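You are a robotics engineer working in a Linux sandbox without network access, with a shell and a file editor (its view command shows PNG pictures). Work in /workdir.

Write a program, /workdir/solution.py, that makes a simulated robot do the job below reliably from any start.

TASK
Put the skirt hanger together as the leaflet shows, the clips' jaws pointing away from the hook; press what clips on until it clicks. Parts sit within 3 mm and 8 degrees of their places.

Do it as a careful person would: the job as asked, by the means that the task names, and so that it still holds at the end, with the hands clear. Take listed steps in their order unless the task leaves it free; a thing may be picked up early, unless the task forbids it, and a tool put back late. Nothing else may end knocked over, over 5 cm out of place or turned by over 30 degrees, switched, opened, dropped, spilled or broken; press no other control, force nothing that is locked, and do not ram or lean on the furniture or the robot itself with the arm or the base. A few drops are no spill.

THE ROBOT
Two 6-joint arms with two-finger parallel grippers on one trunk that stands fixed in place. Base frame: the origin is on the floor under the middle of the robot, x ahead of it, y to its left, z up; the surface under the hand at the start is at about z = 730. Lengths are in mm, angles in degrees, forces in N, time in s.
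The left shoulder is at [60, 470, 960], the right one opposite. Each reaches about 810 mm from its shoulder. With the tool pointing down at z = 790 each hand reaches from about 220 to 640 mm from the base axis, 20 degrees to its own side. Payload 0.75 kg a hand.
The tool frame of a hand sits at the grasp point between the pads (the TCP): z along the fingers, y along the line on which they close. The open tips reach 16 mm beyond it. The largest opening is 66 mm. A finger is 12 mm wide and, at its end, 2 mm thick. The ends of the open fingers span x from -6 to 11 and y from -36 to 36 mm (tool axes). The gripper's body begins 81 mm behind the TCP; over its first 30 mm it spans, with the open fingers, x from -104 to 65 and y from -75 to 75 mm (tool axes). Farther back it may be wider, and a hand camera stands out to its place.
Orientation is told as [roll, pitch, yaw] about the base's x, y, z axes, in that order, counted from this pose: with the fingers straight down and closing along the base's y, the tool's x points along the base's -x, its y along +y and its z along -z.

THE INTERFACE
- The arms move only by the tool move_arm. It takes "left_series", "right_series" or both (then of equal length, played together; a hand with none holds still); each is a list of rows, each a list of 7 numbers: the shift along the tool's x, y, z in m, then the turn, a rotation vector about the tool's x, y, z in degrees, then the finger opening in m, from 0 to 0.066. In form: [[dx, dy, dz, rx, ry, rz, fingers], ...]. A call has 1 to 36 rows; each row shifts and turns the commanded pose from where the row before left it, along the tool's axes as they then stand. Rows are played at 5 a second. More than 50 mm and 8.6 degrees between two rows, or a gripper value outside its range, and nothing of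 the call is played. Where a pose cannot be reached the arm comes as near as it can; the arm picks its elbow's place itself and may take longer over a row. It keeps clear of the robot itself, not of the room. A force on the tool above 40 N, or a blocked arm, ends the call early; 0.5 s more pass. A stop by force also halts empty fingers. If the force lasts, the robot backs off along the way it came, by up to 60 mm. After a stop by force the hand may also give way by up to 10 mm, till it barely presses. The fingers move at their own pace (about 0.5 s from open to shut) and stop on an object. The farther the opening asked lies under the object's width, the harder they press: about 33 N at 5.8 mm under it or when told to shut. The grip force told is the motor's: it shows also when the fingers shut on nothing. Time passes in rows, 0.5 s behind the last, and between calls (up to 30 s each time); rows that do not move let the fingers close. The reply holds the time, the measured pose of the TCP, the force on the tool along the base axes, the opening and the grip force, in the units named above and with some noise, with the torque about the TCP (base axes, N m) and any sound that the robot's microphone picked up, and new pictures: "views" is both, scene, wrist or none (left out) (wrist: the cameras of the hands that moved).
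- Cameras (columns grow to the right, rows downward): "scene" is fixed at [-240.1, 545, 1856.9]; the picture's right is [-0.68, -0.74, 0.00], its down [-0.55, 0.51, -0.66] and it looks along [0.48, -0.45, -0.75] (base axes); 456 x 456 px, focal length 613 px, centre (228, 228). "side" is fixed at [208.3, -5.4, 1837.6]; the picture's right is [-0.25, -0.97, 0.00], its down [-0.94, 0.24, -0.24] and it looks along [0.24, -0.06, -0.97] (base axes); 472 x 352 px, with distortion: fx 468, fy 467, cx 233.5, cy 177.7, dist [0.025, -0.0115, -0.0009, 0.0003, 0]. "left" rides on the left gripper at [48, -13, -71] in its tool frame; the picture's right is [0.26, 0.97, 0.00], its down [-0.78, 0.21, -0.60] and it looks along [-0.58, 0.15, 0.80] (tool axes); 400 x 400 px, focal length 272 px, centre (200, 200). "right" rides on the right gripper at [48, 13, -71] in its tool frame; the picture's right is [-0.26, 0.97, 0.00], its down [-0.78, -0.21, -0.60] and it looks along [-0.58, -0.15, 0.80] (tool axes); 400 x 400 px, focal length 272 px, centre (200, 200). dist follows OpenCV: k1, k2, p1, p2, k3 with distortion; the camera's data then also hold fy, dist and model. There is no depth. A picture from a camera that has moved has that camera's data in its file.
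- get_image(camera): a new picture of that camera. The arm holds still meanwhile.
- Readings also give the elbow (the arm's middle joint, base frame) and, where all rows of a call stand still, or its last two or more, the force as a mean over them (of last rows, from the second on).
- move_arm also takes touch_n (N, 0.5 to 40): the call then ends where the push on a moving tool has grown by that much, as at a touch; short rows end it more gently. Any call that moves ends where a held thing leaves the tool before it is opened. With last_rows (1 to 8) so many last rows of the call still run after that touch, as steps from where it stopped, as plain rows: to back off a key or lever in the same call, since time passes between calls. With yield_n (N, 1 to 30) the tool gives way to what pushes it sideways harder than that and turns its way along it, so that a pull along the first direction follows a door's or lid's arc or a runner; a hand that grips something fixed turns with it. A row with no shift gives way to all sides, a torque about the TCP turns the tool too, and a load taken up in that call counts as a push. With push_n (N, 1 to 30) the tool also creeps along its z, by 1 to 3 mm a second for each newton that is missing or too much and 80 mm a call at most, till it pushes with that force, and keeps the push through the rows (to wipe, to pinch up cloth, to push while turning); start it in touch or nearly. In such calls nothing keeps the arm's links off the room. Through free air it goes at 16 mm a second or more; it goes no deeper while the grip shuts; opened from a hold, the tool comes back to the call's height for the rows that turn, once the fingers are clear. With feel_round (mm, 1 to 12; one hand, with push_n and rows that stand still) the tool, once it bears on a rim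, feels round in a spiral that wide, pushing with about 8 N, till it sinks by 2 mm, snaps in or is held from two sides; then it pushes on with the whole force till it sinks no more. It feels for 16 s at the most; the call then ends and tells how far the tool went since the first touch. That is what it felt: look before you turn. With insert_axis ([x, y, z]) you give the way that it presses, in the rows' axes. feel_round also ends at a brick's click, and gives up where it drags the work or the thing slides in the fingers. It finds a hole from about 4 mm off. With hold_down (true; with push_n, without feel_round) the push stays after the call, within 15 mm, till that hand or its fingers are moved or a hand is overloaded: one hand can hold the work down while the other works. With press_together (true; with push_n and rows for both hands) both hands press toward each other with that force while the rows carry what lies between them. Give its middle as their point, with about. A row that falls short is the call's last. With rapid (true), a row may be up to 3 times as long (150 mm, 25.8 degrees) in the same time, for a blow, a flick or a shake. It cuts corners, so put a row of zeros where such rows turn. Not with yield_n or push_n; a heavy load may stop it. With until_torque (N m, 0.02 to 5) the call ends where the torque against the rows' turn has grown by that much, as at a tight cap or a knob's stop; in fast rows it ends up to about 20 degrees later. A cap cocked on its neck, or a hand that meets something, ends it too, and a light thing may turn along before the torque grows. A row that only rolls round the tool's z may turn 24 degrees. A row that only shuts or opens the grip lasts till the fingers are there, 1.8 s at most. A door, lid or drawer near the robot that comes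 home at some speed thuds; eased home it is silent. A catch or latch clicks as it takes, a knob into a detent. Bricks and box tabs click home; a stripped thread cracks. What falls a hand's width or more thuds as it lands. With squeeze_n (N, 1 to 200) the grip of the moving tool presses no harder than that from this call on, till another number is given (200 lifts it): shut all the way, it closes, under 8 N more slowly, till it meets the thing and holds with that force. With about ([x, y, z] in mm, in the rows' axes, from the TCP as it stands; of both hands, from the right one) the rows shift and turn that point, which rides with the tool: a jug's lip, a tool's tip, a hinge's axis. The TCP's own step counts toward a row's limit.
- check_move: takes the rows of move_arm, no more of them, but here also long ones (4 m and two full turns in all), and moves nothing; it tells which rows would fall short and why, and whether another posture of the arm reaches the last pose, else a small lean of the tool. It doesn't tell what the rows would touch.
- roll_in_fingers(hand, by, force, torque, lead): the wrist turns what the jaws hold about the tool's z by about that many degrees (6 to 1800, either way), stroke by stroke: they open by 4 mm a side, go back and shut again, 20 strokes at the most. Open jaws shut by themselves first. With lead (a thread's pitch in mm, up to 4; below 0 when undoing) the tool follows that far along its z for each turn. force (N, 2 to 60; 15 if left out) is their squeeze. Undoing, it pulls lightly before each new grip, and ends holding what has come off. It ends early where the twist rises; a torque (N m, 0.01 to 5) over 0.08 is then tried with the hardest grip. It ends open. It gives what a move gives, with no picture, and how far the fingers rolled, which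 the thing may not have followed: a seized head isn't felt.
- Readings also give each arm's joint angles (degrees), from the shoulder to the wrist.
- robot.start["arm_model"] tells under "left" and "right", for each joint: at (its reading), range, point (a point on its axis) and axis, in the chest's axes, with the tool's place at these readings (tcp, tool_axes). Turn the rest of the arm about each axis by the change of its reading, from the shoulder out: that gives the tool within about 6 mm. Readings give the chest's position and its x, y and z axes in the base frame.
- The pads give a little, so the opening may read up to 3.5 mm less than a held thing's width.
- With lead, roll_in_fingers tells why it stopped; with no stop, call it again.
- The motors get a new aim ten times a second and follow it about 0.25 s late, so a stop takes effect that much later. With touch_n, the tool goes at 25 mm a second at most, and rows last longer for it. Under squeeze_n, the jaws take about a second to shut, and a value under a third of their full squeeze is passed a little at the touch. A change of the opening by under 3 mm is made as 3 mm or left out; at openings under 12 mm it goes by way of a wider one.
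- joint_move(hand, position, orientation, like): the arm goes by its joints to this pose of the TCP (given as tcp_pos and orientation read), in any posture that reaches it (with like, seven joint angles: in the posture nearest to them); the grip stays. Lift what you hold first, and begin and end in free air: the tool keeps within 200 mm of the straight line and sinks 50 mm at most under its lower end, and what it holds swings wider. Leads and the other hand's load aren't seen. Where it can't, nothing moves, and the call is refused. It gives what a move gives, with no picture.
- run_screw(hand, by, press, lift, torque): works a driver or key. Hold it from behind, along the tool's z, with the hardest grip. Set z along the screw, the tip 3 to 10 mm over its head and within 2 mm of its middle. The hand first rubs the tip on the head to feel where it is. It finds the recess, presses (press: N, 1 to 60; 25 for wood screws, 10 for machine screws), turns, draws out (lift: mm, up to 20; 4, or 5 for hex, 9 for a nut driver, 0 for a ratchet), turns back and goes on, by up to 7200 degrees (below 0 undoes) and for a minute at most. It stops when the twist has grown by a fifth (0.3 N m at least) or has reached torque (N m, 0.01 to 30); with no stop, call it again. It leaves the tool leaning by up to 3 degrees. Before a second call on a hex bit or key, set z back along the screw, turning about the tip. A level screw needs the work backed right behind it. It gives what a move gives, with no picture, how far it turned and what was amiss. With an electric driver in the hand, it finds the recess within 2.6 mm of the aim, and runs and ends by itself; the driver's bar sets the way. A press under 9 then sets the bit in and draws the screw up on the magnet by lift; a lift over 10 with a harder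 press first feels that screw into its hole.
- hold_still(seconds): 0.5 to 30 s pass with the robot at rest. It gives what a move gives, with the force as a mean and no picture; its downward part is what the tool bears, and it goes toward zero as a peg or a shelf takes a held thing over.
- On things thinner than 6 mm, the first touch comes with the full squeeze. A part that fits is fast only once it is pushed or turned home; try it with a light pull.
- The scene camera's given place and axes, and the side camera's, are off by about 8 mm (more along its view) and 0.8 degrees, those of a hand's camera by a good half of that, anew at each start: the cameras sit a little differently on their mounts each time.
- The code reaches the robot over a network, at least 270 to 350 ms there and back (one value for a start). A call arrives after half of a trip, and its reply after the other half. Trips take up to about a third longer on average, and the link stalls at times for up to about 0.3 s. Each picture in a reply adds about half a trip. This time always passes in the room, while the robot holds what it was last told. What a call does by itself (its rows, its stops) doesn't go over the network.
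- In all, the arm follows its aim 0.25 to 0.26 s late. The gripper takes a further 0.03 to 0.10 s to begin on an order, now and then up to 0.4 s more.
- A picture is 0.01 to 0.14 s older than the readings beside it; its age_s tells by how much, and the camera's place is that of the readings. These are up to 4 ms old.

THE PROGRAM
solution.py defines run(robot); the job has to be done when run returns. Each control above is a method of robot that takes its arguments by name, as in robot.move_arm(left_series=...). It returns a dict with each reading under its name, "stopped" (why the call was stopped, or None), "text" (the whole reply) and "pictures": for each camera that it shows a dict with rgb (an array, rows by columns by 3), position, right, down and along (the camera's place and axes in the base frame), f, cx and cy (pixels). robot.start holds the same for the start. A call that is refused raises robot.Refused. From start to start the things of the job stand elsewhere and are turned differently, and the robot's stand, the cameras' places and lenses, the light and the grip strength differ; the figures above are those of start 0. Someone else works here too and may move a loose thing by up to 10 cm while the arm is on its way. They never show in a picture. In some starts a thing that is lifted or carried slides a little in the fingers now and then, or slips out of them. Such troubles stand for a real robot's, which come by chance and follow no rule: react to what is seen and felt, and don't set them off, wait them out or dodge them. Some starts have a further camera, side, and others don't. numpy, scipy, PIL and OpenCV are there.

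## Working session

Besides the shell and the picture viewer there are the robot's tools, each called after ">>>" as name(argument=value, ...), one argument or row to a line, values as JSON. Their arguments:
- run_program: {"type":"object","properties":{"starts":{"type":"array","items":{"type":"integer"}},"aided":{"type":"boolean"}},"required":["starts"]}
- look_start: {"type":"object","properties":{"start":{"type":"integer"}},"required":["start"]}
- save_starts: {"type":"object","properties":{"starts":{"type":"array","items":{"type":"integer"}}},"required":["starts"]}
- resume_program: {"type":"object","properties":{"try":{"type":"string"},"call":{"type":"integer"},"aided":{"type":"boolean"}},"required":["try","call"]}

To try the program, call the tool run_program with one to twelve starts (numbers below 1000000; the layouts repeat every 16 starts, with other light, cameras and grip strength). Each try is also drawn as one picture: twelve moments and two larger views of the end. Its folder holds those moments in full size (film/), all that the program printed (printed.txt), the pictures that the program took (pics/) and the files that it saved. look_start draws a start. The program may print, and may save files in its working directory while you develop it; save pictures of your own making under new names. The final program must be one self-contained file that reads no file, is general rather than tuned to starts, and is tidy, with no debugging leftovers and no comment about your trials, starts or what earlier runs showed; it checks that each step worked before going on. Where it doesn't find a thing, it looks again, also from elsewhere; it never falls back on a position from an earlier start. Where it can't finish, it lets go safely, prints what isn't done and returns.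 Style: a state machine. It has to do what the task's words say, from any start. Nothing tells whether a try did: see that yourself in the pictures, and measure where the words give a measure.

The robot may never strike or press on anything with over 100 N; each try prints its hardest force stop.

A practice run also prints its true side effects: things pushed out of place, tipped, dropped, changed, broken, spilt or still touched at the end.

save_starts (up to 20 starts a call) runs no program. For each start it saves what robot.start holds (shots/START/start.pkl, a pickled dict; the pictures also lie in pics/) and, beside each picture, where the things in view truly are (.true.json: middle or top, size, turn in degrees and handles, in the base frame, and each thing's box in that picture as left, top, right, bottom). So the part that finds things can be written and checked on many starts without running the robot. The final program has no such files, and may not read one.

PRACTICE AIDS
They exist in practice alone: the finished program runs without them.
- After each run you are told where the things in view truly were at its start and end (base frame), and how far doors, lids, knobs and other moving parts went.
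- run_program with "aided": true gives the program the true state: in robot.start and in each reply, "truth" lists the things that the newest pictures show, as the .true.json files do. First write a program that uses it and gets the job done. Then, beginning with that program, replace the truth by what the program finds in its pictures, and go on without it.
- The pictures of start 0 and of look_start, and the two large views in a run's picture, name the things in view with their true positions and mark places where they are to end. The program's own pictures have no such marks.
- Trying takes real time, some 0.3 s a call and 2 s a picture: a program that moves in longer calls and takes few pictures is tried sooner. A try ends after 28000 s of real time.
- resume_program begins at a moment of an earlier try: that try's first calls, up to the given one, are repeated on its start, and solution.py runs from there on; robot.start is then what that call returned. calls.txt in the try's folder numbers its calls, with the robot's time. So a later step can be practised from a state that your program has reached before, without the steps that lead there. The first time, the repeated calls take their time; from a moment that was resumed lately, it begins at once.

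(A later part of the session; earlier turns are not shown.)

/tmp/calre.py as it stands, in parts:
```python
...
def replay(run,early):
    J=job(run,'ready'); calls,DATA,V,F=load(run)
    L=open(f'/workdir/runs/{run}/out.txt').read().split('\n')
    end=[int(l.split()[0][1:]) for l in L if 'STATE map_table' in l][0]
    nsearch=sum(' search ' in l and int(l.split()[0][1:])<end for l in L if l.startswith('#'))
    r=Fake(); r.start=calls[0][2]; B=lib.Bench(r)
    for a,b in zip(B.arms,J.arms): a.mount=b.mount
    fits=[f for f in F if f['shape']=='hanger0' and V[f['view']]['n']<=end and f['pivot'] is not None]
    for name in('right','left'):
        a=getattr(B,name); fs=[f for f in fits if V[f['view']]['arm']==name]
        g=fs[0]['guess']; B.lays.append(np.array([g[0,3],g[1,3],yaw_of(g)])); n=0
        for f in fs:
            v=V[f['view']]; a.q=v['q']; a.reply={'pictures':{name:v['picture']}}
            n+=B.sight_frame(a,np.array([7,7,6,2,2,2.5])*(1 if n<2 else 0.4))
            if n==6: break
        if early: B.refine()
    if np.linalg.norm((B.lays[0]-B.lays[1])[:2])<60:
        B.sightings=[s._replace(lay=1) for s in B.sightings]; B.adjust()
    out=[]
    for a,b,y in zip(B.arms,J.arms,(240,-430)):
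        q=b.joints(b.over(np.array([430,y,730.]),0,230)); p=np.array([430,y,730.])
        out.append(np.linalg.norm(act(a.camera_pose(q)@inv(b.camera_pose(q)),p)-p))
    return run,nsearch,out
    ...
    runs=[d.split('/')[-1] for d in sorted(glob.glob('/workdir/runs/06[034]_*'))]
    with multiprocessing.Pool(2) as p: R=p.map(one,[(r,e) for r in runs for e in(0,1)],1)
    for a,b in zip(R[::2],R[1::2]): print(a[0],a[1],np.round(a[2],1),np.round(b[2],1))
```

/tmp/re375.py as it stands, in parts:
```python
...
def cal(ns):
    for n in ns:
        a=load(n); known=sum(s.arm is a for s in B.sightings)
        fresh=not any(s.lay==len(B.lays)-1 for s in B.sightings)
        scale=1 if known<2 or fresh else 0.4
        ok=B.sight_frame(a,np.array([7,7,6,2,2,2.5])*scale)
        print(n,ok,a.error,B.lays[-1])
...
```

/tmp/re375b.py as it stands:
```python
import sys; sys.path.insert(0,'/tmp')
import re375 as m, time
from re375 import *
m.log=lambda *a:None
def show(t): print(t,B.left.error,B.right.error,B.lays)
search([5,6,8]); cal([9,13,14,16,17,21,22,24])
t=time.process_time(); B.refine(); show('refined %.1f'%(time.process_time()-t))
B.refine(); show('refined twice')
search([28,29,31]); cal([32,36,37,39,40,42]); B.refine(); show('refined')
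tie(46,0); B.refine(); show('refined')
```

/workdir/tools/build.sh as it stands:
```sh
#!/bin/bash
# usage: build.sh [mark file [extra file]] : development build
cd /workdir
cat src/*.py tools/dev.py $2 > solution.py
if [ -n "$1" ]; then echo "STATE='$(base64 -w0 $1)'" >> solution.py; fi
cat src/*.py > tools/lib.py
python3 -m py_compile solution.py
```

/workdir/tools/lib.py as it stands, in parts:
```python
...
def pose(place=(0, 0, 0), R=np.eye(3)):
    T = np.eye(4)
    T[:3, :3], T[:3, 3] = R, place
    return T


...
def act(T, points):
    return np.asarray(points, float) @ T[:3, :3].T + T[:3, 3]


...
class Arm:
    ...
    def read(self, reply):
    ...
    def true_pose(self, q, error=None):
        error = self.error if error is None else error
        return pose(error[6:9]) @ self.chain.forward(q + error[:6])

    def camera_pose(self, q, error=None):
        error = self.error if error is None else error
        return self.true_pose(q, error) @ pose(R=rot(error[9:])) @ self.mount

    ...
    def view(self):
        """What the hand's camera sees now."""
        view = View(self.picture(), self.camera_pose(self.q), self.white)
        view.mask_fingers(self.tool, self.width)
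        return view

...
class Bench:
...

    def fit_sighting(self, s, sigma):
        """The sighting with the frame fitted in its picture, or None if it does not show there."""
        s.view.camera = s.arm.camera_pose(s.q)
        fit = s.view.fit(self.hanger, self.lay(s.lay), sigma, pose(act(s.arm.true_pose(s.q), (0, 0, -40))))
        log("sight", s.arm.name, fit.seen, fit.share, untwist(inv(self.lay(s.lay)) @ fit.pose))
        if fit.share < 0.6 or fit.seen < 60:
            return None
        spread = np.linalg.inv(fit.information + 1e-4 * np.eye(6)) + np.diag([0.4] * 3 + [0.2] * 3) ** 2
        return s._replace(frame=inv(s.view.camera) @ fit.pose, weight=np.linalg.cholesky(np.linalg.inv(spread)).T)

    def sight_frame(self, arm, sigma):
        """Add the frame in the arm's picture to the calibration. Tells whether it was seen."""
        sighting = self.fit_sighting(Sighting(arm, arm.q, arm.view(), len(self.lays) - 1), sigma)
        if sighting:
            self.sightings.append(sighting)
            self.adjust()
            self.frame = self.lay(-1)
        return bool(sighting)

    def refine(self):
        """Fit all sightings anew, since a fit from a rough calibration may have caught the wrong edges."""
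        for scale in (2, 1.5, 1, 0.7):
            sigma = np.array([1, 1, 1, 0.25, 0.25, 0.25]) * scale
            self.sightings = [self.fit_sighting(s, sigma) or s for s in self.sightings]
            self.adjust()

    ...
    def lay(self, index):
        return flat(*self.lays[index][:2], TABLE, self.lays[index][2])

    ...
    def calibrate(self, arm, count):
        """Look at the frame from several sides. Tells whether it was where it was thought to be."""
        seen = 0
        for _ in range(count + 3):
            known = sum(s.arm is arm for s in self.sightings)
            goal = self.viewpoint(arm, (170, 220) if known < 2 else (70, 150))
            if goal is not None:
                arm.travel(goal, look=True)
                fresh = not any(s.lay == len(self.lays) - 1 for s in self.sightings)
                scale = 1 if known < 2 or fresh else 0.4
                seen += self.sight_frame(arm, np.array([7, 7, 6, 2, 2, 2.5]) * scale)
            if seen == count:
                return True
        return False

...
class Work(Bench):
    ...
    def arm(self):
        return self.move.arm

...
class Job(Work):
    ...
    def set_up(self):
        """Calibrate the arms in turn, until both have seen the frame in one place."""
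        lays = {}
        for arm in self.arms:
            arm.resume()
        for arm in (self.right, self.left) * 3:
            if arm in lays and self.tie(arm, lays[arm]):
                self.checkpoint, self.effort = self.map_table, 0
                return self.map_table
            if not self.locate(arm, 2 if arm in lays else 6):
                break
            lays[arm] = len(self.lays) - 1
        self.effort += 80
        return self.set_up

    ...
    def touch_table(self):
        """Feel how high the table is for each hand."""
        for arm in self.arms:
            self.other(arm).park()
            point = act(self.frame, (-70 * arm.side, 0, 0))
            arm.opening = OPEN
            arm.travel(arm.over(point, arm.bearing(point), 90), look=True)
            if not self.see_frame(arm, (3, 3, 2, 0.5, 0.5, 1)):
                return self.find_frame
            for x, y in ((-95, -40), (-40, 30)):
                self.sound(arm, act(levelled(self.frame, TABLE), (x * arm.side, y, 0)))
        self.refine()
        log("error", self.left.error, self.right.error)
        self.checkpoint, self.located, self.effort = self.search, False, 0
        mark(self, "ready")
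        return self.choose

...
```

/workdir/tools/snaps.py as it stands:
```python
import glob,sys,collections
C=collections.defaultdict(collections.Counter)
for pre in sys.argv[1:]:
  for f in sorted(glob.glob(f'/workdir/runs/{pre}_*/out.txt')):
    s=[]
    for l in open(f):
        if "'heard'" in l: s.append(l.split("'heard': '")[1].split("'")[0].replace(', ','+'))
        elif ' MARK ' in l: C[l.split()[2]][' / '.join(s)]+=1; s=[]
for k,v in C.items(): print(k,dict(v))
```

```bash
cd /workdir && diff -rq src /tmp/src_054; python3 - <<'EOF'
def rep(f,a,b):
    s=open(f).read(); assert s.count(a)==1,(f,a); open(f,'w').write(s.replace(a,b))
f='src/f_bench.py'
rep(f,'''    def fit_sighting(self, s, sigma):
        """The sighting with the frame fitted in its picture, or None if it does not show there."""
        s.view.camera = s.arm.camera_pose(s.q)
        fit = s.view.fit(self.hanger, self.lay(s.lay), sigma, pose(act(s.arm.true_pose(s.q), (0, 0, -40))))
''','''    def fit_sighting(self, s, sigma, repeats=0):
        """The sighting with the frame fitted in its picture, or None if it does not show there."""
        s.view.camera, pivot = s.arm.camera_pose(s.q), pose(act(s.arm.true_pose(s.q), (0, 0, -40)))
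        fit = s.view.fit(self.hanger, self.lay(s.lay), sigma, pivot)
        for _ in range(repeats):
            fit = max(fit, s.view.fit(self.hanger, fit.pose, sigma, pivot), key=lambda f: f.share)
''')
rep(f,"len(self.lays) - 1), sigma)\n","len(self.lays) - 1), sigma, 2)\n")
rep(f,"scale = 1 if known < 2 or fresh else 0.4","scale = 1.4 if known < 2 else 1 if fresh else 0.4")
rep('src/h_job.py','''                break
            lays[arm] = len(self.lays) - 1
''','''                break
            self.refine()
            lays[arm] = len(self.lays) - 1
''')
EOF
cat src/*.py > tools/lib.py
sed -i 's/scale=1 if known<2 or fresh else 0.4/scale=1.4 if known<2 else 1 if fresh else 0.4/' /tmp/re375.py
python3 /tmp/re375b.py | grep -v '^ \['
sed -i 's/(1 if n<2 else 0.4))/(1.4 if n<2 else 0.4))/; s/for e in(0,1)/for e in(1,)/; s/for a,b in zip(R\[::2\],R\[1::2\]): print.*/print([(a[0][9:],np.round(a[2],1).tolist()) for a in R])/' /tmp/calre.py; python3 /tmp/calre.py
```

```text
search 0.8412463665008545 [502. -34.] 96.90721649484537 [[ 0.5   1.9   2.44 -0.26 -0.18  0.02]
9 True [ 0.   -0.82 -0.13  1.71  1.74  0.59 -0.    0.    1.05  0.04 -0.    0.01] [498.98 -49.41  97.98]
13 True [ 1.12 -1.83  2.04 -2.68  3.37  3.46  0.02  5.36 -4.06 -0.14  0.18  0.08] [492.74 -75.06  96.37]
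14 True [ 1.8  -1.37  0.66 -2.71  4.38  3.11 -0.67  8.07 -8.09 -0.1   0.15  0.07] [488.48 -66.6   97.42]
16 True [ 2.17 -0.75  0.62 -2.52  3.94  3.17 -0.55  9.52 -3.72 -0.06  0.01  0.07] [486.71 -61.39  97.55]
17 True [ 2.26 -0.46  0.41 -2.54  3.93  3.11 -1.13  9.61 -1.92 -0.05  0.12  0.07] [485.77 -60.36  97.67]
21 True [ 3.   -0.14  0.25 -2.58  3.84  2.98 -2.32 11.96 -0.14 -0.07  0.04  0.07] [479.68 -52.25  98.54]
22 True [ 3.23 -0.19  0.3  -2.58  3.83  2.99 -2.57 13.14 -0.41 -0.07  0.03  0.07] [477.76 -49.51  98.75]
24 True [ 3.25 -0.13  0.32 -2.58  3.8   3.03 -2.57 12.93  0.52 -0.09 -0.01  0.07] [477.53 -49.55  98.79]
refined 3.3 [0. 0. 0. 0. 0. 0. 0. 0. 0. 0. 0. 0.] [-0.22 -0.04  0.11 -2.64  3.97  2.97  0.03 -1.07  0.25 -0.09 -0.04  0.07] [array([504.37, -89.4 ,  95.38])]
refined twice [0. 0. 0. 0. 0. 0. 0. 0. 0. 0. 0. 0.] [-0.23 -0.04  0.11 -2.63  3.97  2.97  0.05 -1.1   0.26 -0.09 -0.04  0.07] [array([504.44, -89.51,  95.37])]
search 0.7441025972366333 [508. -70.] 94.84536082474226 [[-0.55 -3.69  7.54  0.28  0.15  0.42]
32 True [-0.   -0.1  -0.18  1.48 -0.82  0.67  0.    0.   -0.14  0.    0.02 -0.02] [510.17 -82.62  95.98]
36 True [ 0.05 -0.92  1.28  1.23 -1.17  0.95 -0.12 -0.06  0.11  0.2   0.17 -0.02] [507.87 -78.23  95.98]
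37 True [ 0.16 -0.07  0.29  0.98 -1.03  1.34 -0.05 -0.63  2.18  0.12 -0.   -0.03] [508.95 -81.57  96.19]
39 True [ 0.24 -0.37  0.5   0.96 -1.04  1.45  0.06 -1.09  0.63  0.13 -0.01 -0.03] [508.31 -82.04  96.21]
40 True [ 0.29 -0.35  0.15  1.02 -0.71  1.37  0.06 -1.34 -1.    0.12 -0.04 -0.03] [508.07 -83.08  96.13]
42 True [-0.13 -0.44  0.32  1.01 -0.74  1.39  1.45 -0.37 -0.79  0.14 -0.04 -0.03] [513.33 -78.17  96.58]
refined [ 0.11 -0.33  0.15  1.06 -0.7   1.34  0.08 -0.64 -0.62  0.14 -0.09 -0.03] [-0.21 -0.04  0.12 -2.64  3.96  2.97 -0.02 -1.09  0.23 -0.09 -0.04  0.07] [array([504.25, -89.4 ,  95.39]), array([509.74, -80.88,  96.32])]
tie True
[ 0.73 -0.32  0.14  1.06 -0.71  1.33 -0.67 -1.26 -0.58  0.14 -0.09 -0.03] [ 0.08 -0.04  0.11 -2.63  3.97  2.97  0.68 -0.43  0.24 -0.1  -0.04  0.07] [array([504.25, -89.4 ,  95.39]), array([502.98, -86.41,  95.69])]
refined [ 0.73 -0.32  0.15  1.06 -0.71  1.33 -0.63 -1.28 -0.6   0.14 -0.09 -0.03] [ 0.09 -0.03  0.1  -2.63  3.97  2.96  0.69 -0.47  0.26 -0.1  -0.04  0.07] [array([504.25, -89.4 ,  95.39]), array([503.02, -86.42,  95.69])]
[('337', [1.2, 2.2]), ('344', [0.6, 1.3]), ('348', [1.7, 0.9]), ('349', [0.6, 1.1]), ('350', [1.4, 0.9]), ('351', [0.5, 1.4]), ('352', [0.8, 0.3]), ('353', [1.0, 1.2]), ('354', [1.8, 0.8]), ('355', [0.5, 0.9]), ('356', [1.1, 2.5]), ('357', [0.5, 1.3]), ('358', [0.9, 0.8]), ('359', [1.2, 0.9]), ('360', [0.3, 0.7]), ('361', [0.7, 0.3]), ('362', [0.1, 0.6]), ('363', [2.2, 2.3]), ('364', [1.8, 0.5]), ('365', [0.8, 1.2]), ('366', [0.9, 2.5]), ('367', [1.0, 1.0]), ('368', [1.7, 1.6]), ('369', [0.9, 1.3]), ('123458', [1.4, 0.5]), ('200004', [0.6, 0.6]), ('314165', [1.2, 1.0]), ('424246', [2.5, 1.2]), ('500007', [1.1, 0.5]), ('611112', [0.7, 0.3]), ('654329', [0.3, 0.2]), ('70001', [0.6, 1.6]), ('777770', [0.8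, 0.5]), ('808091', [0.9, 1.2]), ('900013', [0.7, 1.2]), ('999998', [0.6, 0.6])]
```

```bash
cd /workdir && tools/build.sh && rm -rf /tmp/src_055 && cp -r src /tmp/src_055
```

```text
(no output)
```

>>> run_program(
  starts=[375,382,383,384,385,386,387,388,389,390,391,392],
)

```text
start 375: the program ran to its end; ended at 1209 s after 495 calls; force stops 0; side effects: none; picture: runs/071_start375/film.png
truly, at the start (base frame, mm): hanger frame middle [511.0, -78.0, 741.0], turned 97.0 degrees; clip bar middle [450.0, 180.0, 748.0], turned 0.0 degrees; clip bar middle [450.0, 223.0, 748.0], turned 0.0 degrees; clip bar middle [450.0, 266.0, 748.0], turned 0.0 degrees; side strip middle [450.0, 310.0, 747.0], turned -90.0 degrees; side strip middle [450.0, 356.0, 747.0], turned -90.0 degrees; skirt clip middle [335.0, -321.0, 745.0], turned -86.0 degrees; skirt clip middle [335.0, -394.0, 745.0], turned -95.0 degrees; skirt clip middle [335.0, -470.0, 745.0], turned -88.0 degrees; skirt clip middle [411.0, -322.0, 745.0], turned 108.0 degrees; skirt clip middle [411.0, -412.0, 745.0], turned -83.0 degrees; skirt clip middle [413.0, -470.0, 745.0], turned -88.0 degrees; hanger hook middle [534.0, -340.0, 746.0], turned -90.0 degrees; head plate middle [472.0, -455.0, 739.0], turned -90.0 degrees; size marker middle [523.0, -455.0, 743.0], turned -90.0 degrees; corner cap middle [637.0, -506.0, 737.0], turned 12.0 degrees
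truly, at the end (base frame, mm): hanger frame middle [383.0, -86.0, 741.0], turned -90.0 degrees; clip bar middle [418.0, -87.0, 743.0], turned -90.0 degrees; clip bar middle [358.0, -86.0, 743.0], turned -90.0 degrees; clip bar middle [298.0, -86.0, 743.0], turned -90.0 degrees; side strip middle [357.0, -221.0, 749.0], turned -90.0 degrees; side strip middle [359.0, 49.0, 749.0], turned -90.0 degrees; skirt clip middle [408.0, -162.0, 743.0], turned -91.0 degrees; skirt clip middle [349.0, -11.0, 743.0], turned -91.0 degrees; skirt clip middle [288.0, -161.0, 743.0], turned -91.0 degrees; skirt clip middle [409.0, -12.0, 743.0], turned -90.0 degrees; skirt clip middle [289.0, -11.0, 743.0], turned -90.0 degrees; skirt clip middle [348.0, -161.0, 743.0], turned -91.0 degrees; hanger hook middle [513.0, -87.0, 742.0], turned -90.0 degrees; head plate middle [468.0, -87.0, 751.0], turned 90.0 degrees; size marker middle [496.0, -87.0, 744.0], turned 90.0 degrees; corner cap middle [467.0, -222.0, 745.0], turned -179.0 degrees
The hanger is assembled.

start 382: the program ran to its end; ended at 1086 s after 476 calls; force stops 0; side effects: none; picture: runs/071_start382/film.png
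truly, at the start (base frame, mm): hanger frame middle [412.0, -111.0, 741.0], turned -98.0 degrees; clip bar middle [450.0, 130.0, 748.0], turned 0.0 degrees; clip bar middle [450.0, 173.0, 748.0], turned 0.0 degrees; clip bar middle [450.0, 216.0, 748.0], turned 0.0 degrees; side strip middle [450.0, 260.0, 747.0], turned -90.0 degrees; side strip middle [450.0, 306.0, 747.0], turned -90.0 degrees; skirt clip middle [335.0, -371.0, 745.0], turned -86.0 degrees; skirt clip middle [335.0, -444.0, 745.0], turned -95.0 degrees; skirt clip middle [335.0, -520.0, 745.0], turned -88.0 degrees; skirt clip middle [413.0, -371.0, 745.0], turned -86.0 degrees; skirt clip middle [413.0, -444.0, 745.0], turned -95.0 degrees; skirt clip middle [413.0, -520.0, 745.0], turned -88.0 degrees; hanger hook middle [534.0, -390.0, 746.0], turned -90.0 degrees; head plate middle [472.0, -505.0, 739.0], turned -90.0 degrees; size marker middle [523.0, -505.0, 743.0], turned -90.0 degrees; corner cap middle [579.0, -511.0, 742.0], turned -86.0 degrees
truly, at the end (base frame, mm): hanger frame middle [379.0, -109.0, 741.0], turned -89.0 degrees; clip bar middle [415.0, -108.0, 743.0], turned -89.0 degrees; clip bar middle [355.0, -108.0, 743.0], turned -89.0 degrees; clip bar middle [295.0, -109.0, 743.0], turned -89.0 degrees; side strip middle [356.0, -244.0, 749.0], turned -89.0 degrees; side strip middle [353.0, 26.0, 749.0], turned -89.0 degrees; skirt clip middle [404.0, -33.0, 743.0], turned -90.0 degrees; skirt clip middle [344.0, -34.0, 743.0], turned -89.0 degrees; skirt clip middle [284.0, -34.0, 743.0], turned -90.0 degrees; skirt clip middle [405.0, -183.0, 743.0], turned -90.0 degrees; skirt clip middle [345.0, -184.0, 743.0], turned -89.0 degrees; skirt clip middle [285.0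, -184.0, 743.0], turned -90.0 degrees; hanger hook middle [509.0, -106.0, 742.0], turned -88.0 degrees; head plate middle [465.0, -108.0, 751.0], turned 91.0 degrees; size marker middle [493.0, -107.0, 744.0], turned -88.0 degrees; corner cap middle [463.0, 27.0, 745.0], turned -25.0 degrees
The hanger is assembled.

start 383: the program ran to its end; ended at 993 s after 405 calls; force stops 0; side effects: none; picture: runs/071_start383/film.png
truly, at the start (base frame, mm): hanger frame middle [411.0, -73.0, 741.0], turned -91.0 degrees; clip bar middle [450.0, 180.0, 748.0], turned 0.0 degrees; clip bar middle [450.0, 223.0, 748.0], turned 0.0 degrees; clip bar middle [450.0, 266.0, 748.0], turned 0.0 degrees; side strip middle [450.0, 310.0, 747.0], turned -90.0 degrees; side strip middle [450.0, 356.0, 747.0], turned -90.0 degrees; skirt clip middle [335.0, -321.0, 745.0], turned -86.0 degrees; skirt clip middle [335.0, -394.0, 745.0], turned -95.0 degrees; skirt clip middle [335.0, -470.0, 745.0], turned -88.0 degrees; skirt clip middle [413.0, -321.0, 745.0], turned -86.0 degrees; skirt clip middle [413.0, -394.0, 745.0], turned -95.0 degrees; skirt clip middle [413.0, -470.0, 745.0], turned -88.0 degrees; hanger hook middle [534.0, -340.0, 746.0], turned -90.0 degrees; head plate middle [472.0, -455.0, 739.0], turned -90.0 degrees; size marker middle [523.0, -455.0, 743.0], turned -90.0 degrees; corner cap middle [575.0, -425.0, 742.0], turned 0.0 degrees
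truly, at the end (base frame, mm): hanger frame middle [373.0, -81.0, 741.0], turned -91.0 degrees; clip bar middle [408.0, -81.0, 743.0], turned -90.0 degrees; clip bar middle [348.0, -81.0, 743.0], turned -91.0 degrees; clip bar middle [288.0, -80.0, 743.0], turned -90.0 degrees; side strip middle [347.0, -215.0, 749.0], turned -90.0 degrees; side strip middle [350.0, 55.0, 749.0], turned -90.0 degrees; skirt clip middle [399.0, -6.0, 743.0], turned -91.0 degrees; skirt clip middle [397.0, -156.0, 743.0], turned -91.0 degrees; skirt clip middle [337.0, -155.0, 743.0], turned -91.0 degrees; skirt clip middle [279.0, -5.0, 743.0], turned -91.0 degrees; skirt clip middle [339.0, -5.0, 743.0], turned -91.0 degrees; skirt clip middle [277.0, -155.0, 743.0], turned -91.0 degrees; hanger hook middle [503.0, -82.0, 742.0], turned -90.0 degrees; head plate middle [458.0, -81.0, 751.0], turned -91.0 degrees; size marker middle [486.0, -82.0, 744.0], turned 90.0 degrees; corner cap middle [460.0, 54.0, 745.0], turned 29.0 degrees
The hanger is assembled.

start 384: the program ran to its end; ended at 2675 s after 778 calls; force stops 0; side effects: none; picture: runs/071_start384/film.png
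truly, at the start (base frame, mm): hanger frame middle [410.0, -50.0, 741.0], turned -90.0 degrees; clip bar middle [450.0, 180.0, 748.0], turned 0.0 degrees; clip bar middle [450.0, 223.0, 748.0], turned 0.0 degrees; clip bar middle [450.0, 266.0, 748.0], turned 0.0 degrees; side strip middle [450.0, 310.0, 747.0], turned -90.0 degrees; side strip middle [450.0, 356.0, 747.0], turned -90.0 degrees; skirt clip middle [335.0, -321.0, 745.0], turned -86.0 degrees; skirt clip middle [335.0, -394.0, 745.0], turned -95.0 degrees; skirt clip middle [335.0, -470.0, 745.0], turned -88.0 degrees; skirt clip middle [413.0, -321.0, 745.0], turned -86.0 degrees; skirt clip middle [413.0, -394.0, 745.0], turned -95.0 degrees; skirt clip middle [413.0, -470.0, 745.0], turned -88.0 degrees; hanger hook middle [534.0, -340.0, 746.0], turned -90.0 degrees; head plate middle [472.0, -455.0, 739.0], turned -90.0 degrees; size marker middle [523.0, -455.0, 743.0], turned -90.0 degrees; corner cap middle [575.0, -425.0, 742.0], turned 0.0 degrees
truly, at the end (base frame, mm): hanger frame middle [381.0, -153.0, 741.0], turned -91.0 degrees; clip bar middle [297.0, -151.0, 743.0], turned -91.0 degrees; clip bar middle [356.0, -153.0, 743.0], turned -91.0 degrees; clip bar middle [417.0, -154.0, 743.0], turned 89.0 degrees; side strip middle [353.0, -287.0, 749.0], turned 89.0 degrees; side strip middle [359.0, -17.0, 749.0], turned -91.0 degrees; skirt clip middle [405.0, -228.0, 743.0], turned -92.0 degrees; skirt clip middle [288.0, -76.0, 743.0], turned -92.0 degrees; skirt clip middle [348.0, -77.0, 743.0], turned -92.0 degrees; skirt clip middle [408.0, -78.0, 743.0], turned -91.0 degrees; skirt clip middle [285.0, -226.0, 743.0], turned -91.0 degrees; skirt clip middle [345.0,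 -227.0, 743.0], turned -92.0 degrees; hanger hook middle [511.0, -156.0, 742.0], turned -92.0 degrees; head plate middle [466.0, -155.0, 751.0], turned -92.0 degrees; size marker middle [494.0, -156.0, 744.0], turned -91.0 degrees; corner cap middle [469.0, -20.0, 745.0], turned 122.0 degrees
The hanger is assembled.

start 385: the program ran to its end; ended at 1284 s after 509 calls; force stops 0; side effects: none; picture: runs/071_start385/film.png
truly, at the start (base frame, mm): hanger frame middle [434.0, -60.0, 741.0], turned -20.0 degrees; clip bar middle [450.0, 180.0, 748.0], turned 0.0 degrees; clip bar middle [450.0, 223.0, 748.0], turned 0.0 degrees; clip bar middle [450.0, 266.0, 748.0], turned 0.0 degrees; side strip middle [450.0, 310.0, 747.0], turned -90.0 degrees; side strip middle [450.0, 356.0, 747.0], turned -90.0 degrees; skirt clip middle [334.0, -331.0, 745.0], turned -82.0 degrees; skirt clip middle [339.0, -404.0, 745.0], turned -91.0 degrees; skirt clip middle [344.0, -480.0, 745.0], turned -84.0 degrees; skirt clip middle [412.0, -325.0, 745.0], turned -82.0 degrees; skirt clip middle [405.0, -414.0, 745.0], turned -96.0 degrees; skirt clip middle [422.0, -475.0, 745.0], turned -84.0 degrees; hanger hook middle [534.0, -336.0, 746.0], turned -86.0 degrees; head plate middle [480.0, -455.0, 739.0], turned -86.0 degrees; size marker middle [531.0, -452.0, 743.0], turned -86.0 degrees; corner cap middle [580.0, -419.0, 742.0], turned 4.0 degrees
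truly, at the end (base frame, mm): hanger frame middle [378.0, -90.0, 741.0], turned -89.0 degrees; clip bar middle [414.0, -88.0, 743.0], turned -89.0 degrees; clip bar middle [354.0, -90.0, 743.0], turned -89.0 degrees; clip bar middle [294.0, -91.0, 743.0], turned -89.0 degrees; side strip middle [357.0, -225.0, 749.0], turned -89.0 degrees; side strip middle [351.0, 45.0, 749.0], turned -89.0 degrees; skirt clip middle [345.0, -165.0, 743.0], turned -90.0 degrees; skirt clip middle [405.0, -164.0, 743.0], turned -90.0 degrees; skirt clip middle [285.0, -166.0, 743.0], turned -89.0 degrees; skirt clip middle [402.0, -14.0, 743.0], turned -89.0 degrees; skirt clip middle [282.0, -17.0, 743.0], turned -89.0 degrees; skirt clip middle [342.0, -15.0, 743.0], turned -90.0 degrees; hanger hook middle [508.0, -87.0, 742.0], turned -88.0 degrees; head plate middle [464.0, -88.0, 751.0], turned 91.0 degrees; size marker middle [492.0, -87.0, 744.0], turned 91.0 degrees; corner cap middle [461.0, 47.0, 745.0], turned 65.0 degrees
The hook has slipped out of the fingers.
The hook does not go on as it is held, and is laid aside.
The hanger is assembled.

start 386: the program ran to its end; ended at 1119 s after 471 calls; force stops 0; side effects: none; picture: runs/071_start386/film.png
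truly, at the start (base frame, mm): hanger frame middle [418.0, -64.0, 741.0], turned -132.0 degrees; clip bar middle [450.0, 180.0, 748.0], turned 0.0 degrees; clip bar middle [450.0, 223.0, 748.0], turned 0.0 degrees; clip bar middle [450.0, 266.0, 748.0], turned 0.0 degrees; side strip middle [450.0, 310.0, 747.0], turned -90.0 degrees; side strip middle [450.0, 356.0, 747.0], turned -90.0 degrees; skirt clip middle [335.0, -321.0, 745.0], turned -86.0 degrees; skirt clip middle [335.0, -394.0, 745.0], turned -95.0 degrees; skirt clip middle [335.0, -470.0, 745.0], turned -88.0 degrees; skirt clip middle [413.0, -321.0, 745.0], turned -86.0 degrees; skirt clip middle [408.0, -394.0, 745.0], turned -27.0 degrees; skirt clip middle [413.0, -470.0, 745.0], turned -88.0 degrees; hanger hook middle [534.0, -340.0, 746.0], turned -90.0 degrees; head plate middle [472.0, -455.0, 739.0], turned -90.0 degrees; size marker middle [523.0, -455.0, 743.0], turned -90.0 degrees; corner cap middle [563.0, -462.0, 742.0], turned -109.0 degrees
truly, at the end (base frame, mm): hanger frame middle [378.0, -89.0, 741.0], turned -88.0 degrees; clip bar middle [414.0, -89.0, 743.0], turned -88.0 degrees; clip bar middle [354.0, -90.0, 743.0], turned -88.0 degrees; clip bar middle [294.0, -92.0, 743.0], turned -89.0 degrees; side strip middle [358.0, -225.0, 749.0], turned -88.0 degrees; side strip middle [350.0, 45.0, 749.0], turned -88.0 degrees; skirt clip middle [402.0, -14.0, 743.0], turned -89.0 degrees; skirt clip middle [346.0, -165.0, 743.0], turned -89.0 degrees; skirt clip middle [282.0, -17.0, 743.0], turned -89.0 degrees; skirt clip middle [406.0, -164.0, 743.0], turned -89.0 degrees; skirt clip middle [342.0, -15.0, 743.0], turned -89.0 degrees; skirt clip middle [286.0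, -167.0, 743.0], turned -89.0 degrees; hanger hook middle [508.0, -86.0, 742.0], turned -89.0 degrees; head plate middle [464.0, -87.0, 751.0], turned -89.0 degrees; size marker middle [492.0, -86.0, 744.0], turned 91.0 degrees; corner cap middle [460.0, 48.0, 745.0], turned -78.0 degrees
The hanger is assembled.

start 387: the program ran to its end; ended at 1005 s after 430 calls; force stops 0; side effects: none; picture: runs/071_start387/film.png
truly, at the start (base frame, mm): hanger frame middle [399.0, -101.0, 741.0], turned -87.0 degrees; clip bar middle [450.0, 180.0, 748.0], turned 0.0 degrees; clip bar middle [450.0, 223.0, 748.0], turned 0.0 degrees; clip bar middle [450.0, 266.0, 748.0], turned 0.0 degrees; side strip middle [450.0, 310.0, 747.0], turned -90.0 degrees; side strip middle [450.0, 356.0, 747.0], turned -90.0 degrees; skirt clip middle [335.0, -321.0, 745.0], turned -86.0 degrees; skirt clip middle [335.0, -394.0, 745.0], turned -95.0 degrees; skirt clip middle [335.0, -470.0, 745.0], turned -88.0 degrees; skirt clip middle [413.0, -321.0, 745.0], turned -86.0 degrees; skirt clip middle [413.0, -394.0, 745.0], turned -95.0 degrees; skirt clip middle [413.0, -470.0, 745.0], turned -88.0 degrees; hanger hook middle [534.0, -340.0, 746.0], turned -90.0 degrees; head plate middle [472.0, -455.0, 739.0], turned -90.0 degrees; size marker middle [523.0, -455.0, 743.0], turned -90.0 degrees; corner cap middle [575.0, -425.0, 742.0], turned 0.0 degrees
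truly, at the end (base frame, mm): hanger frame middle [384.0, -89.0, 741.0], turned -90.0 degrees; clip bar middle [420.0, -89.0, 743.0], turned -90.0 degrees; clip bar middle [360.0, -88.0, 743.0], turned -90.0 degrees; clip bar middle [300.0, -89.0, 743.0], turned -90.0 degrees; side strip middle [359.0, -224.0, 749.0], turned -91.0 degrees; side strip middle [360.0, 46.0, 749.0], turned -90.0 degrees; skirt clip middle [410.0, -164.0, 743.0], turned -90.0 degrees; skirt clip middle [290.0, -164.0, 743.0], turned -90.0 degrees; skirt clip middle [350.0, -164.0, 743.0], turned -91.0 degrees; skirt clip middle [410.0, -14.0, 743.0], turned -90.0 degrees; skirt clip middle [350.0, -14.0, 743.0], turned -90.0 degrees; skirt clip middle [290.0, -13.0, 743.0], turned -90.0 degrees; hanger hook middle [514.0, -88.0, 742.0], turned -89.0 degrees; head plate middle [470.0, -89.0, 751.0], turned -90.0 degrees; size marker middle [498.0, -89.0, 744.0], turned 90.0 degrees; corner cap middle [470.0, 46.0, 745.0], turned 30.0 degrees
The hanger is assembled.

start 388: the program ran to its end; ended at 1143 s after 455 calls; force stops 0; side effects: none; picture: runs/071_start388/film.png
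truly, at the start (base frame, mm): hanger frame middle [500.0, -30.0, 741.0], turned 92.0 degrees; clip bar middle [433.0, 180.0, 748.0], turned -2.0 degrees; clip bar middle [434.0, 223.0, 748.0], turned -2.0 degrees; clip bar middle [436.0, 266.0, 748.0], turned -2.0 degrees; side strip middle [437.0, 310.0, 747.0], turned -92.0 degrees; side strip middle [438.0, 356.0, 747.0], turned -92.0 degrees; skirt clip middle [334.0, -349.0, 745.0], turned -81.0 degrees; skirt clip middle [341.0, -422.0, 745.0], turned -90.0 degrees; skirt clip middle [348.0, -498.0, 745.0], turned -83.0 degrees; skirt clip middle [412.0, -342.0, 745.0], turned -81.0 degrees; skirt clip middle [415.0, -440.0, 745.0], turned -54.0 degrees; skirt clip middle [426.0, -491.0, 745.0], turned -83.0 degrees; hanger hook middle [535.0, -350.0, 746.0], turned -85.0 degrees; head plate middle [483.0, -471.0, 739.0], turned -85.0 degrees; size marker middle [534.0, -466.0, 743.0], turned -85.0 degrees; corner cap middle [568.0, -429.0, 742.0], turned 26.0 degrees
truly, at the end (base frame, mm): hanger frame middle [380.0, -96.0, 741.0], turned -91.0 degrees; clip bar middle [416.0, -97.0, 743.0], turned -91.0 degrees; clip bar middle [356.0, -96.0, 743.0], turned -91.0 degrees; clip bar middle [296.0, -95.0, 743.0], turned 89.0 degrees; side strip middle [354.0, -231.0, 749.0], turned -91.0 degrees; side strip middle [357.0, 39.0, 749.0], turned -91.0 degrees; skirt clip middle [345.0, -171.0, 743.0], turned -91.0 degrees; skirt clip middle [405.0, -172.0, 743.0], turned -90.0 degrees; skirt clip middle [285.0, -170.0, 743.0], turned -91.0 degrees; skirt clip middle [406.0, -21.0, 743.0], turned -91.0 degrees; skirt clip middle [286.0, -20.0, 743.0], turned -90.0 degrees; skirt clip middle [346.0,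 -21.0, 743.0], turned -91.0 degrees; hanger hook middle [510.0, -97.0, 742.0], turned -90.0 degrees; head plate middle [465.0, -97.0, 751.0], turned 89.0 degrees; size marker middle [493.0, -97.0, 744.0], turned -92.0 degrees; corner cap middle [467.0, 38.0, 745.0], turned 53.0 degrees
The hanger is assembled.

start 389: the program ran to its end; ended at 1028 s after 429 calls; force stops 0; side effects: none; picture: runs/071_start389/film.png
truly, at the start (base frame, mm): hanger frame middle [443.0, -58.0, 741.0], turned -34.0 degrees; clip bar middle [450.0, 180.0, 748.0], turned 0.0 degrees; clip bar middle [450.0, 223.0, 748.0], turned 0.0 degrees; clip bar middle [450.0, 266.0, 748.0], turned 0.0 degrees; side strip middle [450.0, 310.0, 747.0], turned -90.0 degrees; side strip middle [450.0, 356.0, 747.0], turned -90.0 degrees; skirt clip middle [331.0, -322.0, 745.0], turned -86.0 degrees; skirt clip middle [330.0, -395.0, 745.0], turned -95.0 degrees; skirt clip middle [329.0, -472.0, 745.0], turned -88.0 degrees; skirt clip middle [409.0, -322.0, 745.0], turned -86.0 degrees; skirt clip middle [408.0, -396.0, 745.0], turned -95.0 degrees; skirt clip middle [407.0, -472.0, 745.0], turned -88.0 degrees; hanger hook middle [530.0, -343.0, 746.0], turned -90.0 degrees; head plate middle [466.0, -457.0, 739.0], turned -90.0 degrees; size marker middle [517.0, -458.0, 743.0], turned -90.0 degrees; corner cap middle [570.0, -428.0, 742.0], turned 0.0 degrees
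truly, at the end (base frame, mm): hanger frame middle [375.0, -92.0, 741.0], turned -89.0 degrees; clip bar middle [411.0, -91.0, 743.0], turned -89.0 degrees; clip bar middle [351.0, -93.0, 743.0], turned -89.0 degrees; clip bar middle [291.0, -94.0, 743.0], turned -89.0 degrees; side strip middle [353.0, -227.0, 749.0], turned 90.0 degrees; side strip middle [349.0, 43.0, 749.0], turned -89.0 degrees; skirt clip middle [400.0, -17.0, 743.0], turned -90.0 degrees; skirt clip middle [340.0, -18.0, 743.0], turned -89.0 degrees; skirt clip middle [280.0, -18.0, 743.0], turned -89.0 degrees; skirt clip middle [402.0, -167.0, 743.0], turned -90.0 degrees; skirt clip middle [342.0, -167.0, 743.0], turned -90.0 degrees; skirt clip middle [282.0, -168.0, 743.0], turned -90.0 degrees; hanger hook middle [505.0, -91.0, 742.0], turned -90.0 degrees; head plate middle [461.0, -91.0, 751.0], turned -90.0 degrees; size marker middle [489.0, -91.0, 744.0], turned 90.0 degrees; corner cap middle [459.0, 44.0, 745.0], turned 61.0 degrees
The hanger is assembled.

start 390: the program ran to its end; ended at 2097 s after 716 calls; force stops 0; side effects: none; picture: runs/071_start390/film.png
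truly, at the start (base frame, mm): hanger frame middle [353.0, -116.0, 741.0], turned -81.0 degrees; clip bar middle [400.0, 130.0, 748.0], turned 0.0 degrees; clip bar middle [400.0, 173.0, 748.0], turned 0.0 degrees; clip bar middle [400.0, 216.0, 748.0], turned 0.0 degrees; side strip middle [400.0, 260.0, 747.0], turned -90.0 degrees; side strip middle [400.0, 306.0, 747.0], turned -90.0 degrees; skirt clip middle [285.0, -371.0, 745.0], turned -86.0 degrees; skirt clip middle [285.0, -444.0, 745.0], turned -95.0 degrees; skirt clip middle [285.0, -520.0, 745.0], turned -88.0 degrees; skirt clip middle [365.0, -385.0, 745.0], turned 135.0 degrees; skirt clip middle [363.0, -444.0, 745.0], turned -95.0 degrees; skirt clip middle [363.0, -520.0, 745.0], turned -88.0 degrees; hanger hook middle [484.0, -390.0, 746.0], turned -90.0 degrees; head plate middle [422.0, -505.0, 739.0], turned -90.0 degrees; size marker middle [473.0, -505.0, 743.0], turned -90.0 degrees; corner cap middle [525.0, -475.0, 742.0], turned 0.0 degrees
truly, at the end (base frame, mm): hanger frame middle [364.0, -108.0, 741.0], turned -82.0 degrees; clip bar middle [399.0, -103.0, 743.0], turned -82.0 degrees; clip bar middle [339.0, -112.0, 743.0], turned -82.0 degrees; clip bar middle [280.0, -120.0, 743.0], turned -82.0 degrees; side strip middle [359.0, -246.0, 749.0], turned -82.0 degrees; side strip middle [320.0, 22.0, 749.0], turned -82.0 degrees; skirt clip middle [378.0, -31.0, 743.0], turned -82.0 degrees; skirt clip middle [522.0, -168.0, 740.0], turned 7.0 degrees; skirt clip middle [285.0, -520.0, 745.0], turned -88.0 degrees; skirt clip middle [399.0, -179.0, 743.0], turned -82.0 degrees; skirt clip middle [319.0, -39.0, 743.0], turned -81.0 degrees; skirt clip middle [340.0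, -188.0, 743.0], turned -82.0 degrees; hanger hook middle [484.0, -390.0, 746.0], turned -90.0 degrees; head plate middle [422.0, -505.0, 739.0], turned -90.0 degrees; size marker middle [473.0, -505.0, 743.0], turned -90.0 degrees; corner cap middle [525.0, -475.0, 742.0], turned 0.0 degrees
Not done: clip, clip, hook, plate, marker, cap, cap

start 391: the program ran to its end; ended at 1105 s after 455 calls; force stops 0; side effects: none; picture: runs/071_start391/film.png
truly, at the start (base frame, mm): hanger frame middle [511.0, -78.0, 741.0], turned 97.0 degrees; clip bar middle [450.0, 180.0, 748.0], turned 0.0 degrees; clip bar middle [450.0, 223.0, 748.0], turned 0.0 degrees; clip bar middle [450.0, 266.0, 748.0], turned 0.0 degrees; side strip middle [450.0, 310.0, 747.0], turned -90.0 degrees; side strip middle [450.0, 356.0, 747.0], turned -90.0 degrees; skirt clip middle [335.0, -321.0, 745.0], turned -86.0 degrees; skirt clip middle [335.0, -394.0, 745.0], turned -95.0 degrees; skirt clip middle [335.0, -470.0, 745.0], turned -88.0 degrees; skirt clip middle [411.0, -322.0, 745.0], turned 108.0 degrees; skirt clip middle [411.0, -412.0, 745.0], turned -83.0 degrees; skirt clip middle [413.0, -470.0, 745.0], turned -88.0 degrees; hanger hook middle [534.0, -340.0, 746.0], turned -90.0 degrees; head plate middle [472.0, -455.0, 739.0], turned -90.0 degrees; size marker middle [523.0, -455.0, 743.0], turned -90.0 degrees; corner cap middle [637.0, -506.0, 737.0], turned 12.0 degrees
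truly, at the end (base frame, mm): hanger frame middle [390.0, -94.0, 741.0], turned -89.0 degrees; clip bar middle [425.0, -93.0, 743.0], turned -89.0 degrees; clip bar middle [365.0, -94.0, 743.0], turned -89.0 degrees; clip bar middle [305.0, -94.0, 743.0], turned -89.0 degrees; side strip middle [367.0, -229.0, 749.0], turned -89.0 degrees; side strip middle [363.0, 41.0, 749.0], turned -89.0 degrees; skirt clip middle [414.0, -18.0, 743.0], turned -89.0 degrees; skirt clip middle [354.0, -19.0, 743.0], turned -89.0 degrees; skirt clip middle [356.0, -169.0, 743.0], turned -89.0 degrees; skirt clip middle [416.0, -168.0, 743.0], turned -89.0 degrees; skirt clip middle [296.0, -170.0, 743.0], turned -90.0 degrees; skirt clip middle [294.0, -20.0, 743.0], turned -89.0 degrees; hanger hook middle [520.0, -92.0, 742.0], turned -89.0 degrees; head plate middle [475.0, -92.0, 751.0], turned 91.0 degrees; size marker middle [503.0, -92.0, 744.0], turned 91.0 degrees; corner cap middle [477.0, -227.0, 745.0], turned -168.0 degrees
The hanger is assembled.

start 392: the program ran to its end; ended at 1128 s after 468 calls; force stops 0; side effects: none; picture: runs/071_start392/film.png
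truly, at the start (base frame, mm): hanger frame middle [399.0, -151.0, 741.0], turned 169.0 degrees; clip bar middle [400.0, 80.0, 748.0], turned 0.0 degrees; clip bar middle [400.0, 123.0, 748.0], turned 0.0 degrees; clip bar middle [400.0, 166.0, 748.0], turned 0.0 degrees; side strip middle [400.0, 210.0, 747.0], turned -90.0 degrees; side strip middle [400.0, 256.0, 747.0], turned -90.0 degrees; skirt clip middle [285.0, -421.0, 745.0], turned -86.0 degrees; skirt clip middle [285.0, -494.0, 745.0], turned -95.0 degrees; skirt clip middle [285.0, -570.0, 745.0], turned -88.0 degrees; skirt clip middle [359.0, -435.0, 745.0], turned 12.0 degrees; skirt clip middle [363.0, -494.0, 745.0], turned -95.0 degrees; skirt clip middle [363.0, -570.0, 745.0], turned -88.0 degrees; hanger hook middle [484.0, -440.0, 746.0], turned -90.0 degrees; head plate middle [422.0, -555.0, 739.0], turned -90.0 degrees; size marker middle [473.0, -555.0, 743.0], turned -90.0 degrees; corner cap middle [525.0, -525.0, 742.0], turned 0.0 degrees
truly, at the end (base frame, mm): hanger frame middle [383.0, -123.0, 741.0], turned -90.0 degrees; clip bar middle [419.0, -124.0, 743.0], turned -90.0 degrees; clip bar middle [359.0, -123.0, 743.0], turned -90.0 degrees; clip bar middle [298.0, -123.0, 743.0], turned -91.0 degrees; side strip middle [357.0, -258.0, 749.0], turned -90.0 degrees; side strip middle [359.0, 12.0, 749.0], turned -90.0 degrees; skirt clip middle [409.0, -49.0, 743.0], turned -90.0 degrees; skirt clip middle [289.0, -48.0, 743.0], turned -89.0 degrees; skirt clip middle [288.0, -198.0, 743.0], turned -91.0 degrees; skirt clip middle [348.0, -198.0, 743.0], turned -89.0 degrees; skirt clip middle [408.0, -199.0, 743.0], turned -91.0 degrees; skirt clip middle [349.0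, -48.0, 743.0], turned -90.0 degrees; hanger hook middle [513.0, -124.0, 742.0], turned -90.0 degrees; head plate middle [468.0, -124.0, 751.0], turned 90.0 degrees; size marker middle [496.0, -124.0, 744.0], turned -90.0 degrees; corner cap middle [469.0, 11.0, 745.0], turned 76.0 degrees
The hook has slipped out of the fingers.
The hanger is assembled.
```

```bash
cd /workdir && python3 tools/final.py && cp solution.py final_055.py; python3 tools/sum.py 071; python3 tools/snaps.py 071
```

```text
LEFT P
longest line 120 lines 2132
071_start375 re:87[ff] 1:37 2:33 3:45[t1] 4:35 5:22 6:20 7:18 8:17 9:21 10:21 11:20 12:21 13:21 14:32[t2] 15:24 16:20 ||  #495 END 16 t= 1209.1 cpu 47
071_start382 re:59 1:39 2:37 3:39 4:41 5:23 6:18 7:20 8:18 9:19 10:19 11:18 12:16 13:25 14:41[t2] 15:26 16:17 ||  #476 END 16 t= 1085.6 cpu 47
071_start383 re:58 1:34 2:38 3:22 4:32 5:21 6:20 7:16 8:20 9:17 10:17 11:18 12:16 13:21 14:21 15:17 16:16 ||  #405 END 16 t= 992.3 cpu 45
071_start384 re:66 1:34 2:166[s*8 RESCU@170 WIDTH@175 s*5 RESCU@214 WIDTH@223 s RESCU@234] 3:96[s RESCU@275 s*5 RESCU@310 s t1] 4:40[t1] 5:20 6:28 7:26 8:26 9:29[s] 10:34[s*2] 11:39[s*2] 12:36[t2] 13:44[RESCU@648] 14:37[s] 15:40[RESCU@728] 16:16 ||  #778 END 16 t= 2674.8 cpu 351
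071_start385 re:82[ff] 1:30 2:30 3:31 4:37 5:18 6:22 7:18 8:28[ff] 9:17 10:24[t1] 11:19 12:54[STOP@363 SETBA@364 DROPP@365 s aside] 13:22 14:31 15:24[t1] 16:21 ||  #509 END 16 t= 1283.5 cpu 62
071_start386 re:62 1:41 2:33 3:33 4:42[t1] 5:21 6:22 7:16 8:19 9:17 10:20 11:19 12:17 13:23 14:41[t2] 15:18 16:26[ph] ||  #471 END 16 t= 1119.3 cpu 49
071_start387 re:60 1:36 2:37 3:22 4:43[t2] 5:19 6:19 7:22 8:18 9:18 10:21 11:16 12:18 13:20 14:22 15:17 16:21 ||  #430 END 16 t= 1004.7 cpu 42
071_start388 re:67 1:32 2:34 3:36 4:37 5:23 6:24 7:16 8:19 9:17 10:19 11:17 12:20 13:22 14:27[t1] 15:26[t1] 16:18 ||  #455 END 16 t= 1142.5 cpu 51
071_start389 re:58 1:30 2:32 3:28[t1] 4:34 5:25[t1] 6:22 7:16 8:21 9:17 10:19 11:19 12:16 13:22 14:29 15:24 16:16 ||  #429 END 16 t= 1027.7 cpu 45
071_start390 re:52 1:40 2:37 3:42[t1] 4:32 5:21 6:19 7:18 8:21 9:18 || RESCU@312 RESCU@332 RESCU@351 RESCU@377 RESCU@396 RESCU@416 RESCU@439 RESCU@458 RESCU@477 RESCU@497 RESCU@521 RESCU@540 RESCU@560 RESCU@580 RESCU@600 RESCU@621 RESCU@640 RESCU@658 RESCU@678 RESCU@697 #716 END 9 t= 2096.5 cpu 65
071_start391 re:70 1:34 2:33 3:33[t1] 4:35 5:21 6:23 7:20 8:21 9:17 10:19 11:17 12:18 13:20 14:27[t1] 15:29[t1] 16:17 ||  #455 END 16 t= 1105.0 cpu 47
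071_start392 re:62 1:34 2:33 3:34 4:32 5:21 6:21 7:16 8:18 9:18 10:21 11:17 12:47[STOP@334 SETBA@335 DROPP@336 s t2] 13:20 14:32[t1] 15:22 16:19 ||  #468 END 16 t= 1128.2 cpu 46
ready {'': 12}
1 {'': 12}
2 {'': 12}
3 {'': 12}
4 {'snap': 12}
5 {'snap': 12}
6 {'snap': 12}
7 {'snap': 12}
8 {'snap': 12}
9 {'snap': 12}
10 {'snap': 11}
11 {'snap': 11}
12 {'': 11}
13 {'snap+snap': 11}
14 {'snap': 11}
15 {'snap': 11}
16 {'snap': 10, 'snap / pop / snap': 1}
```

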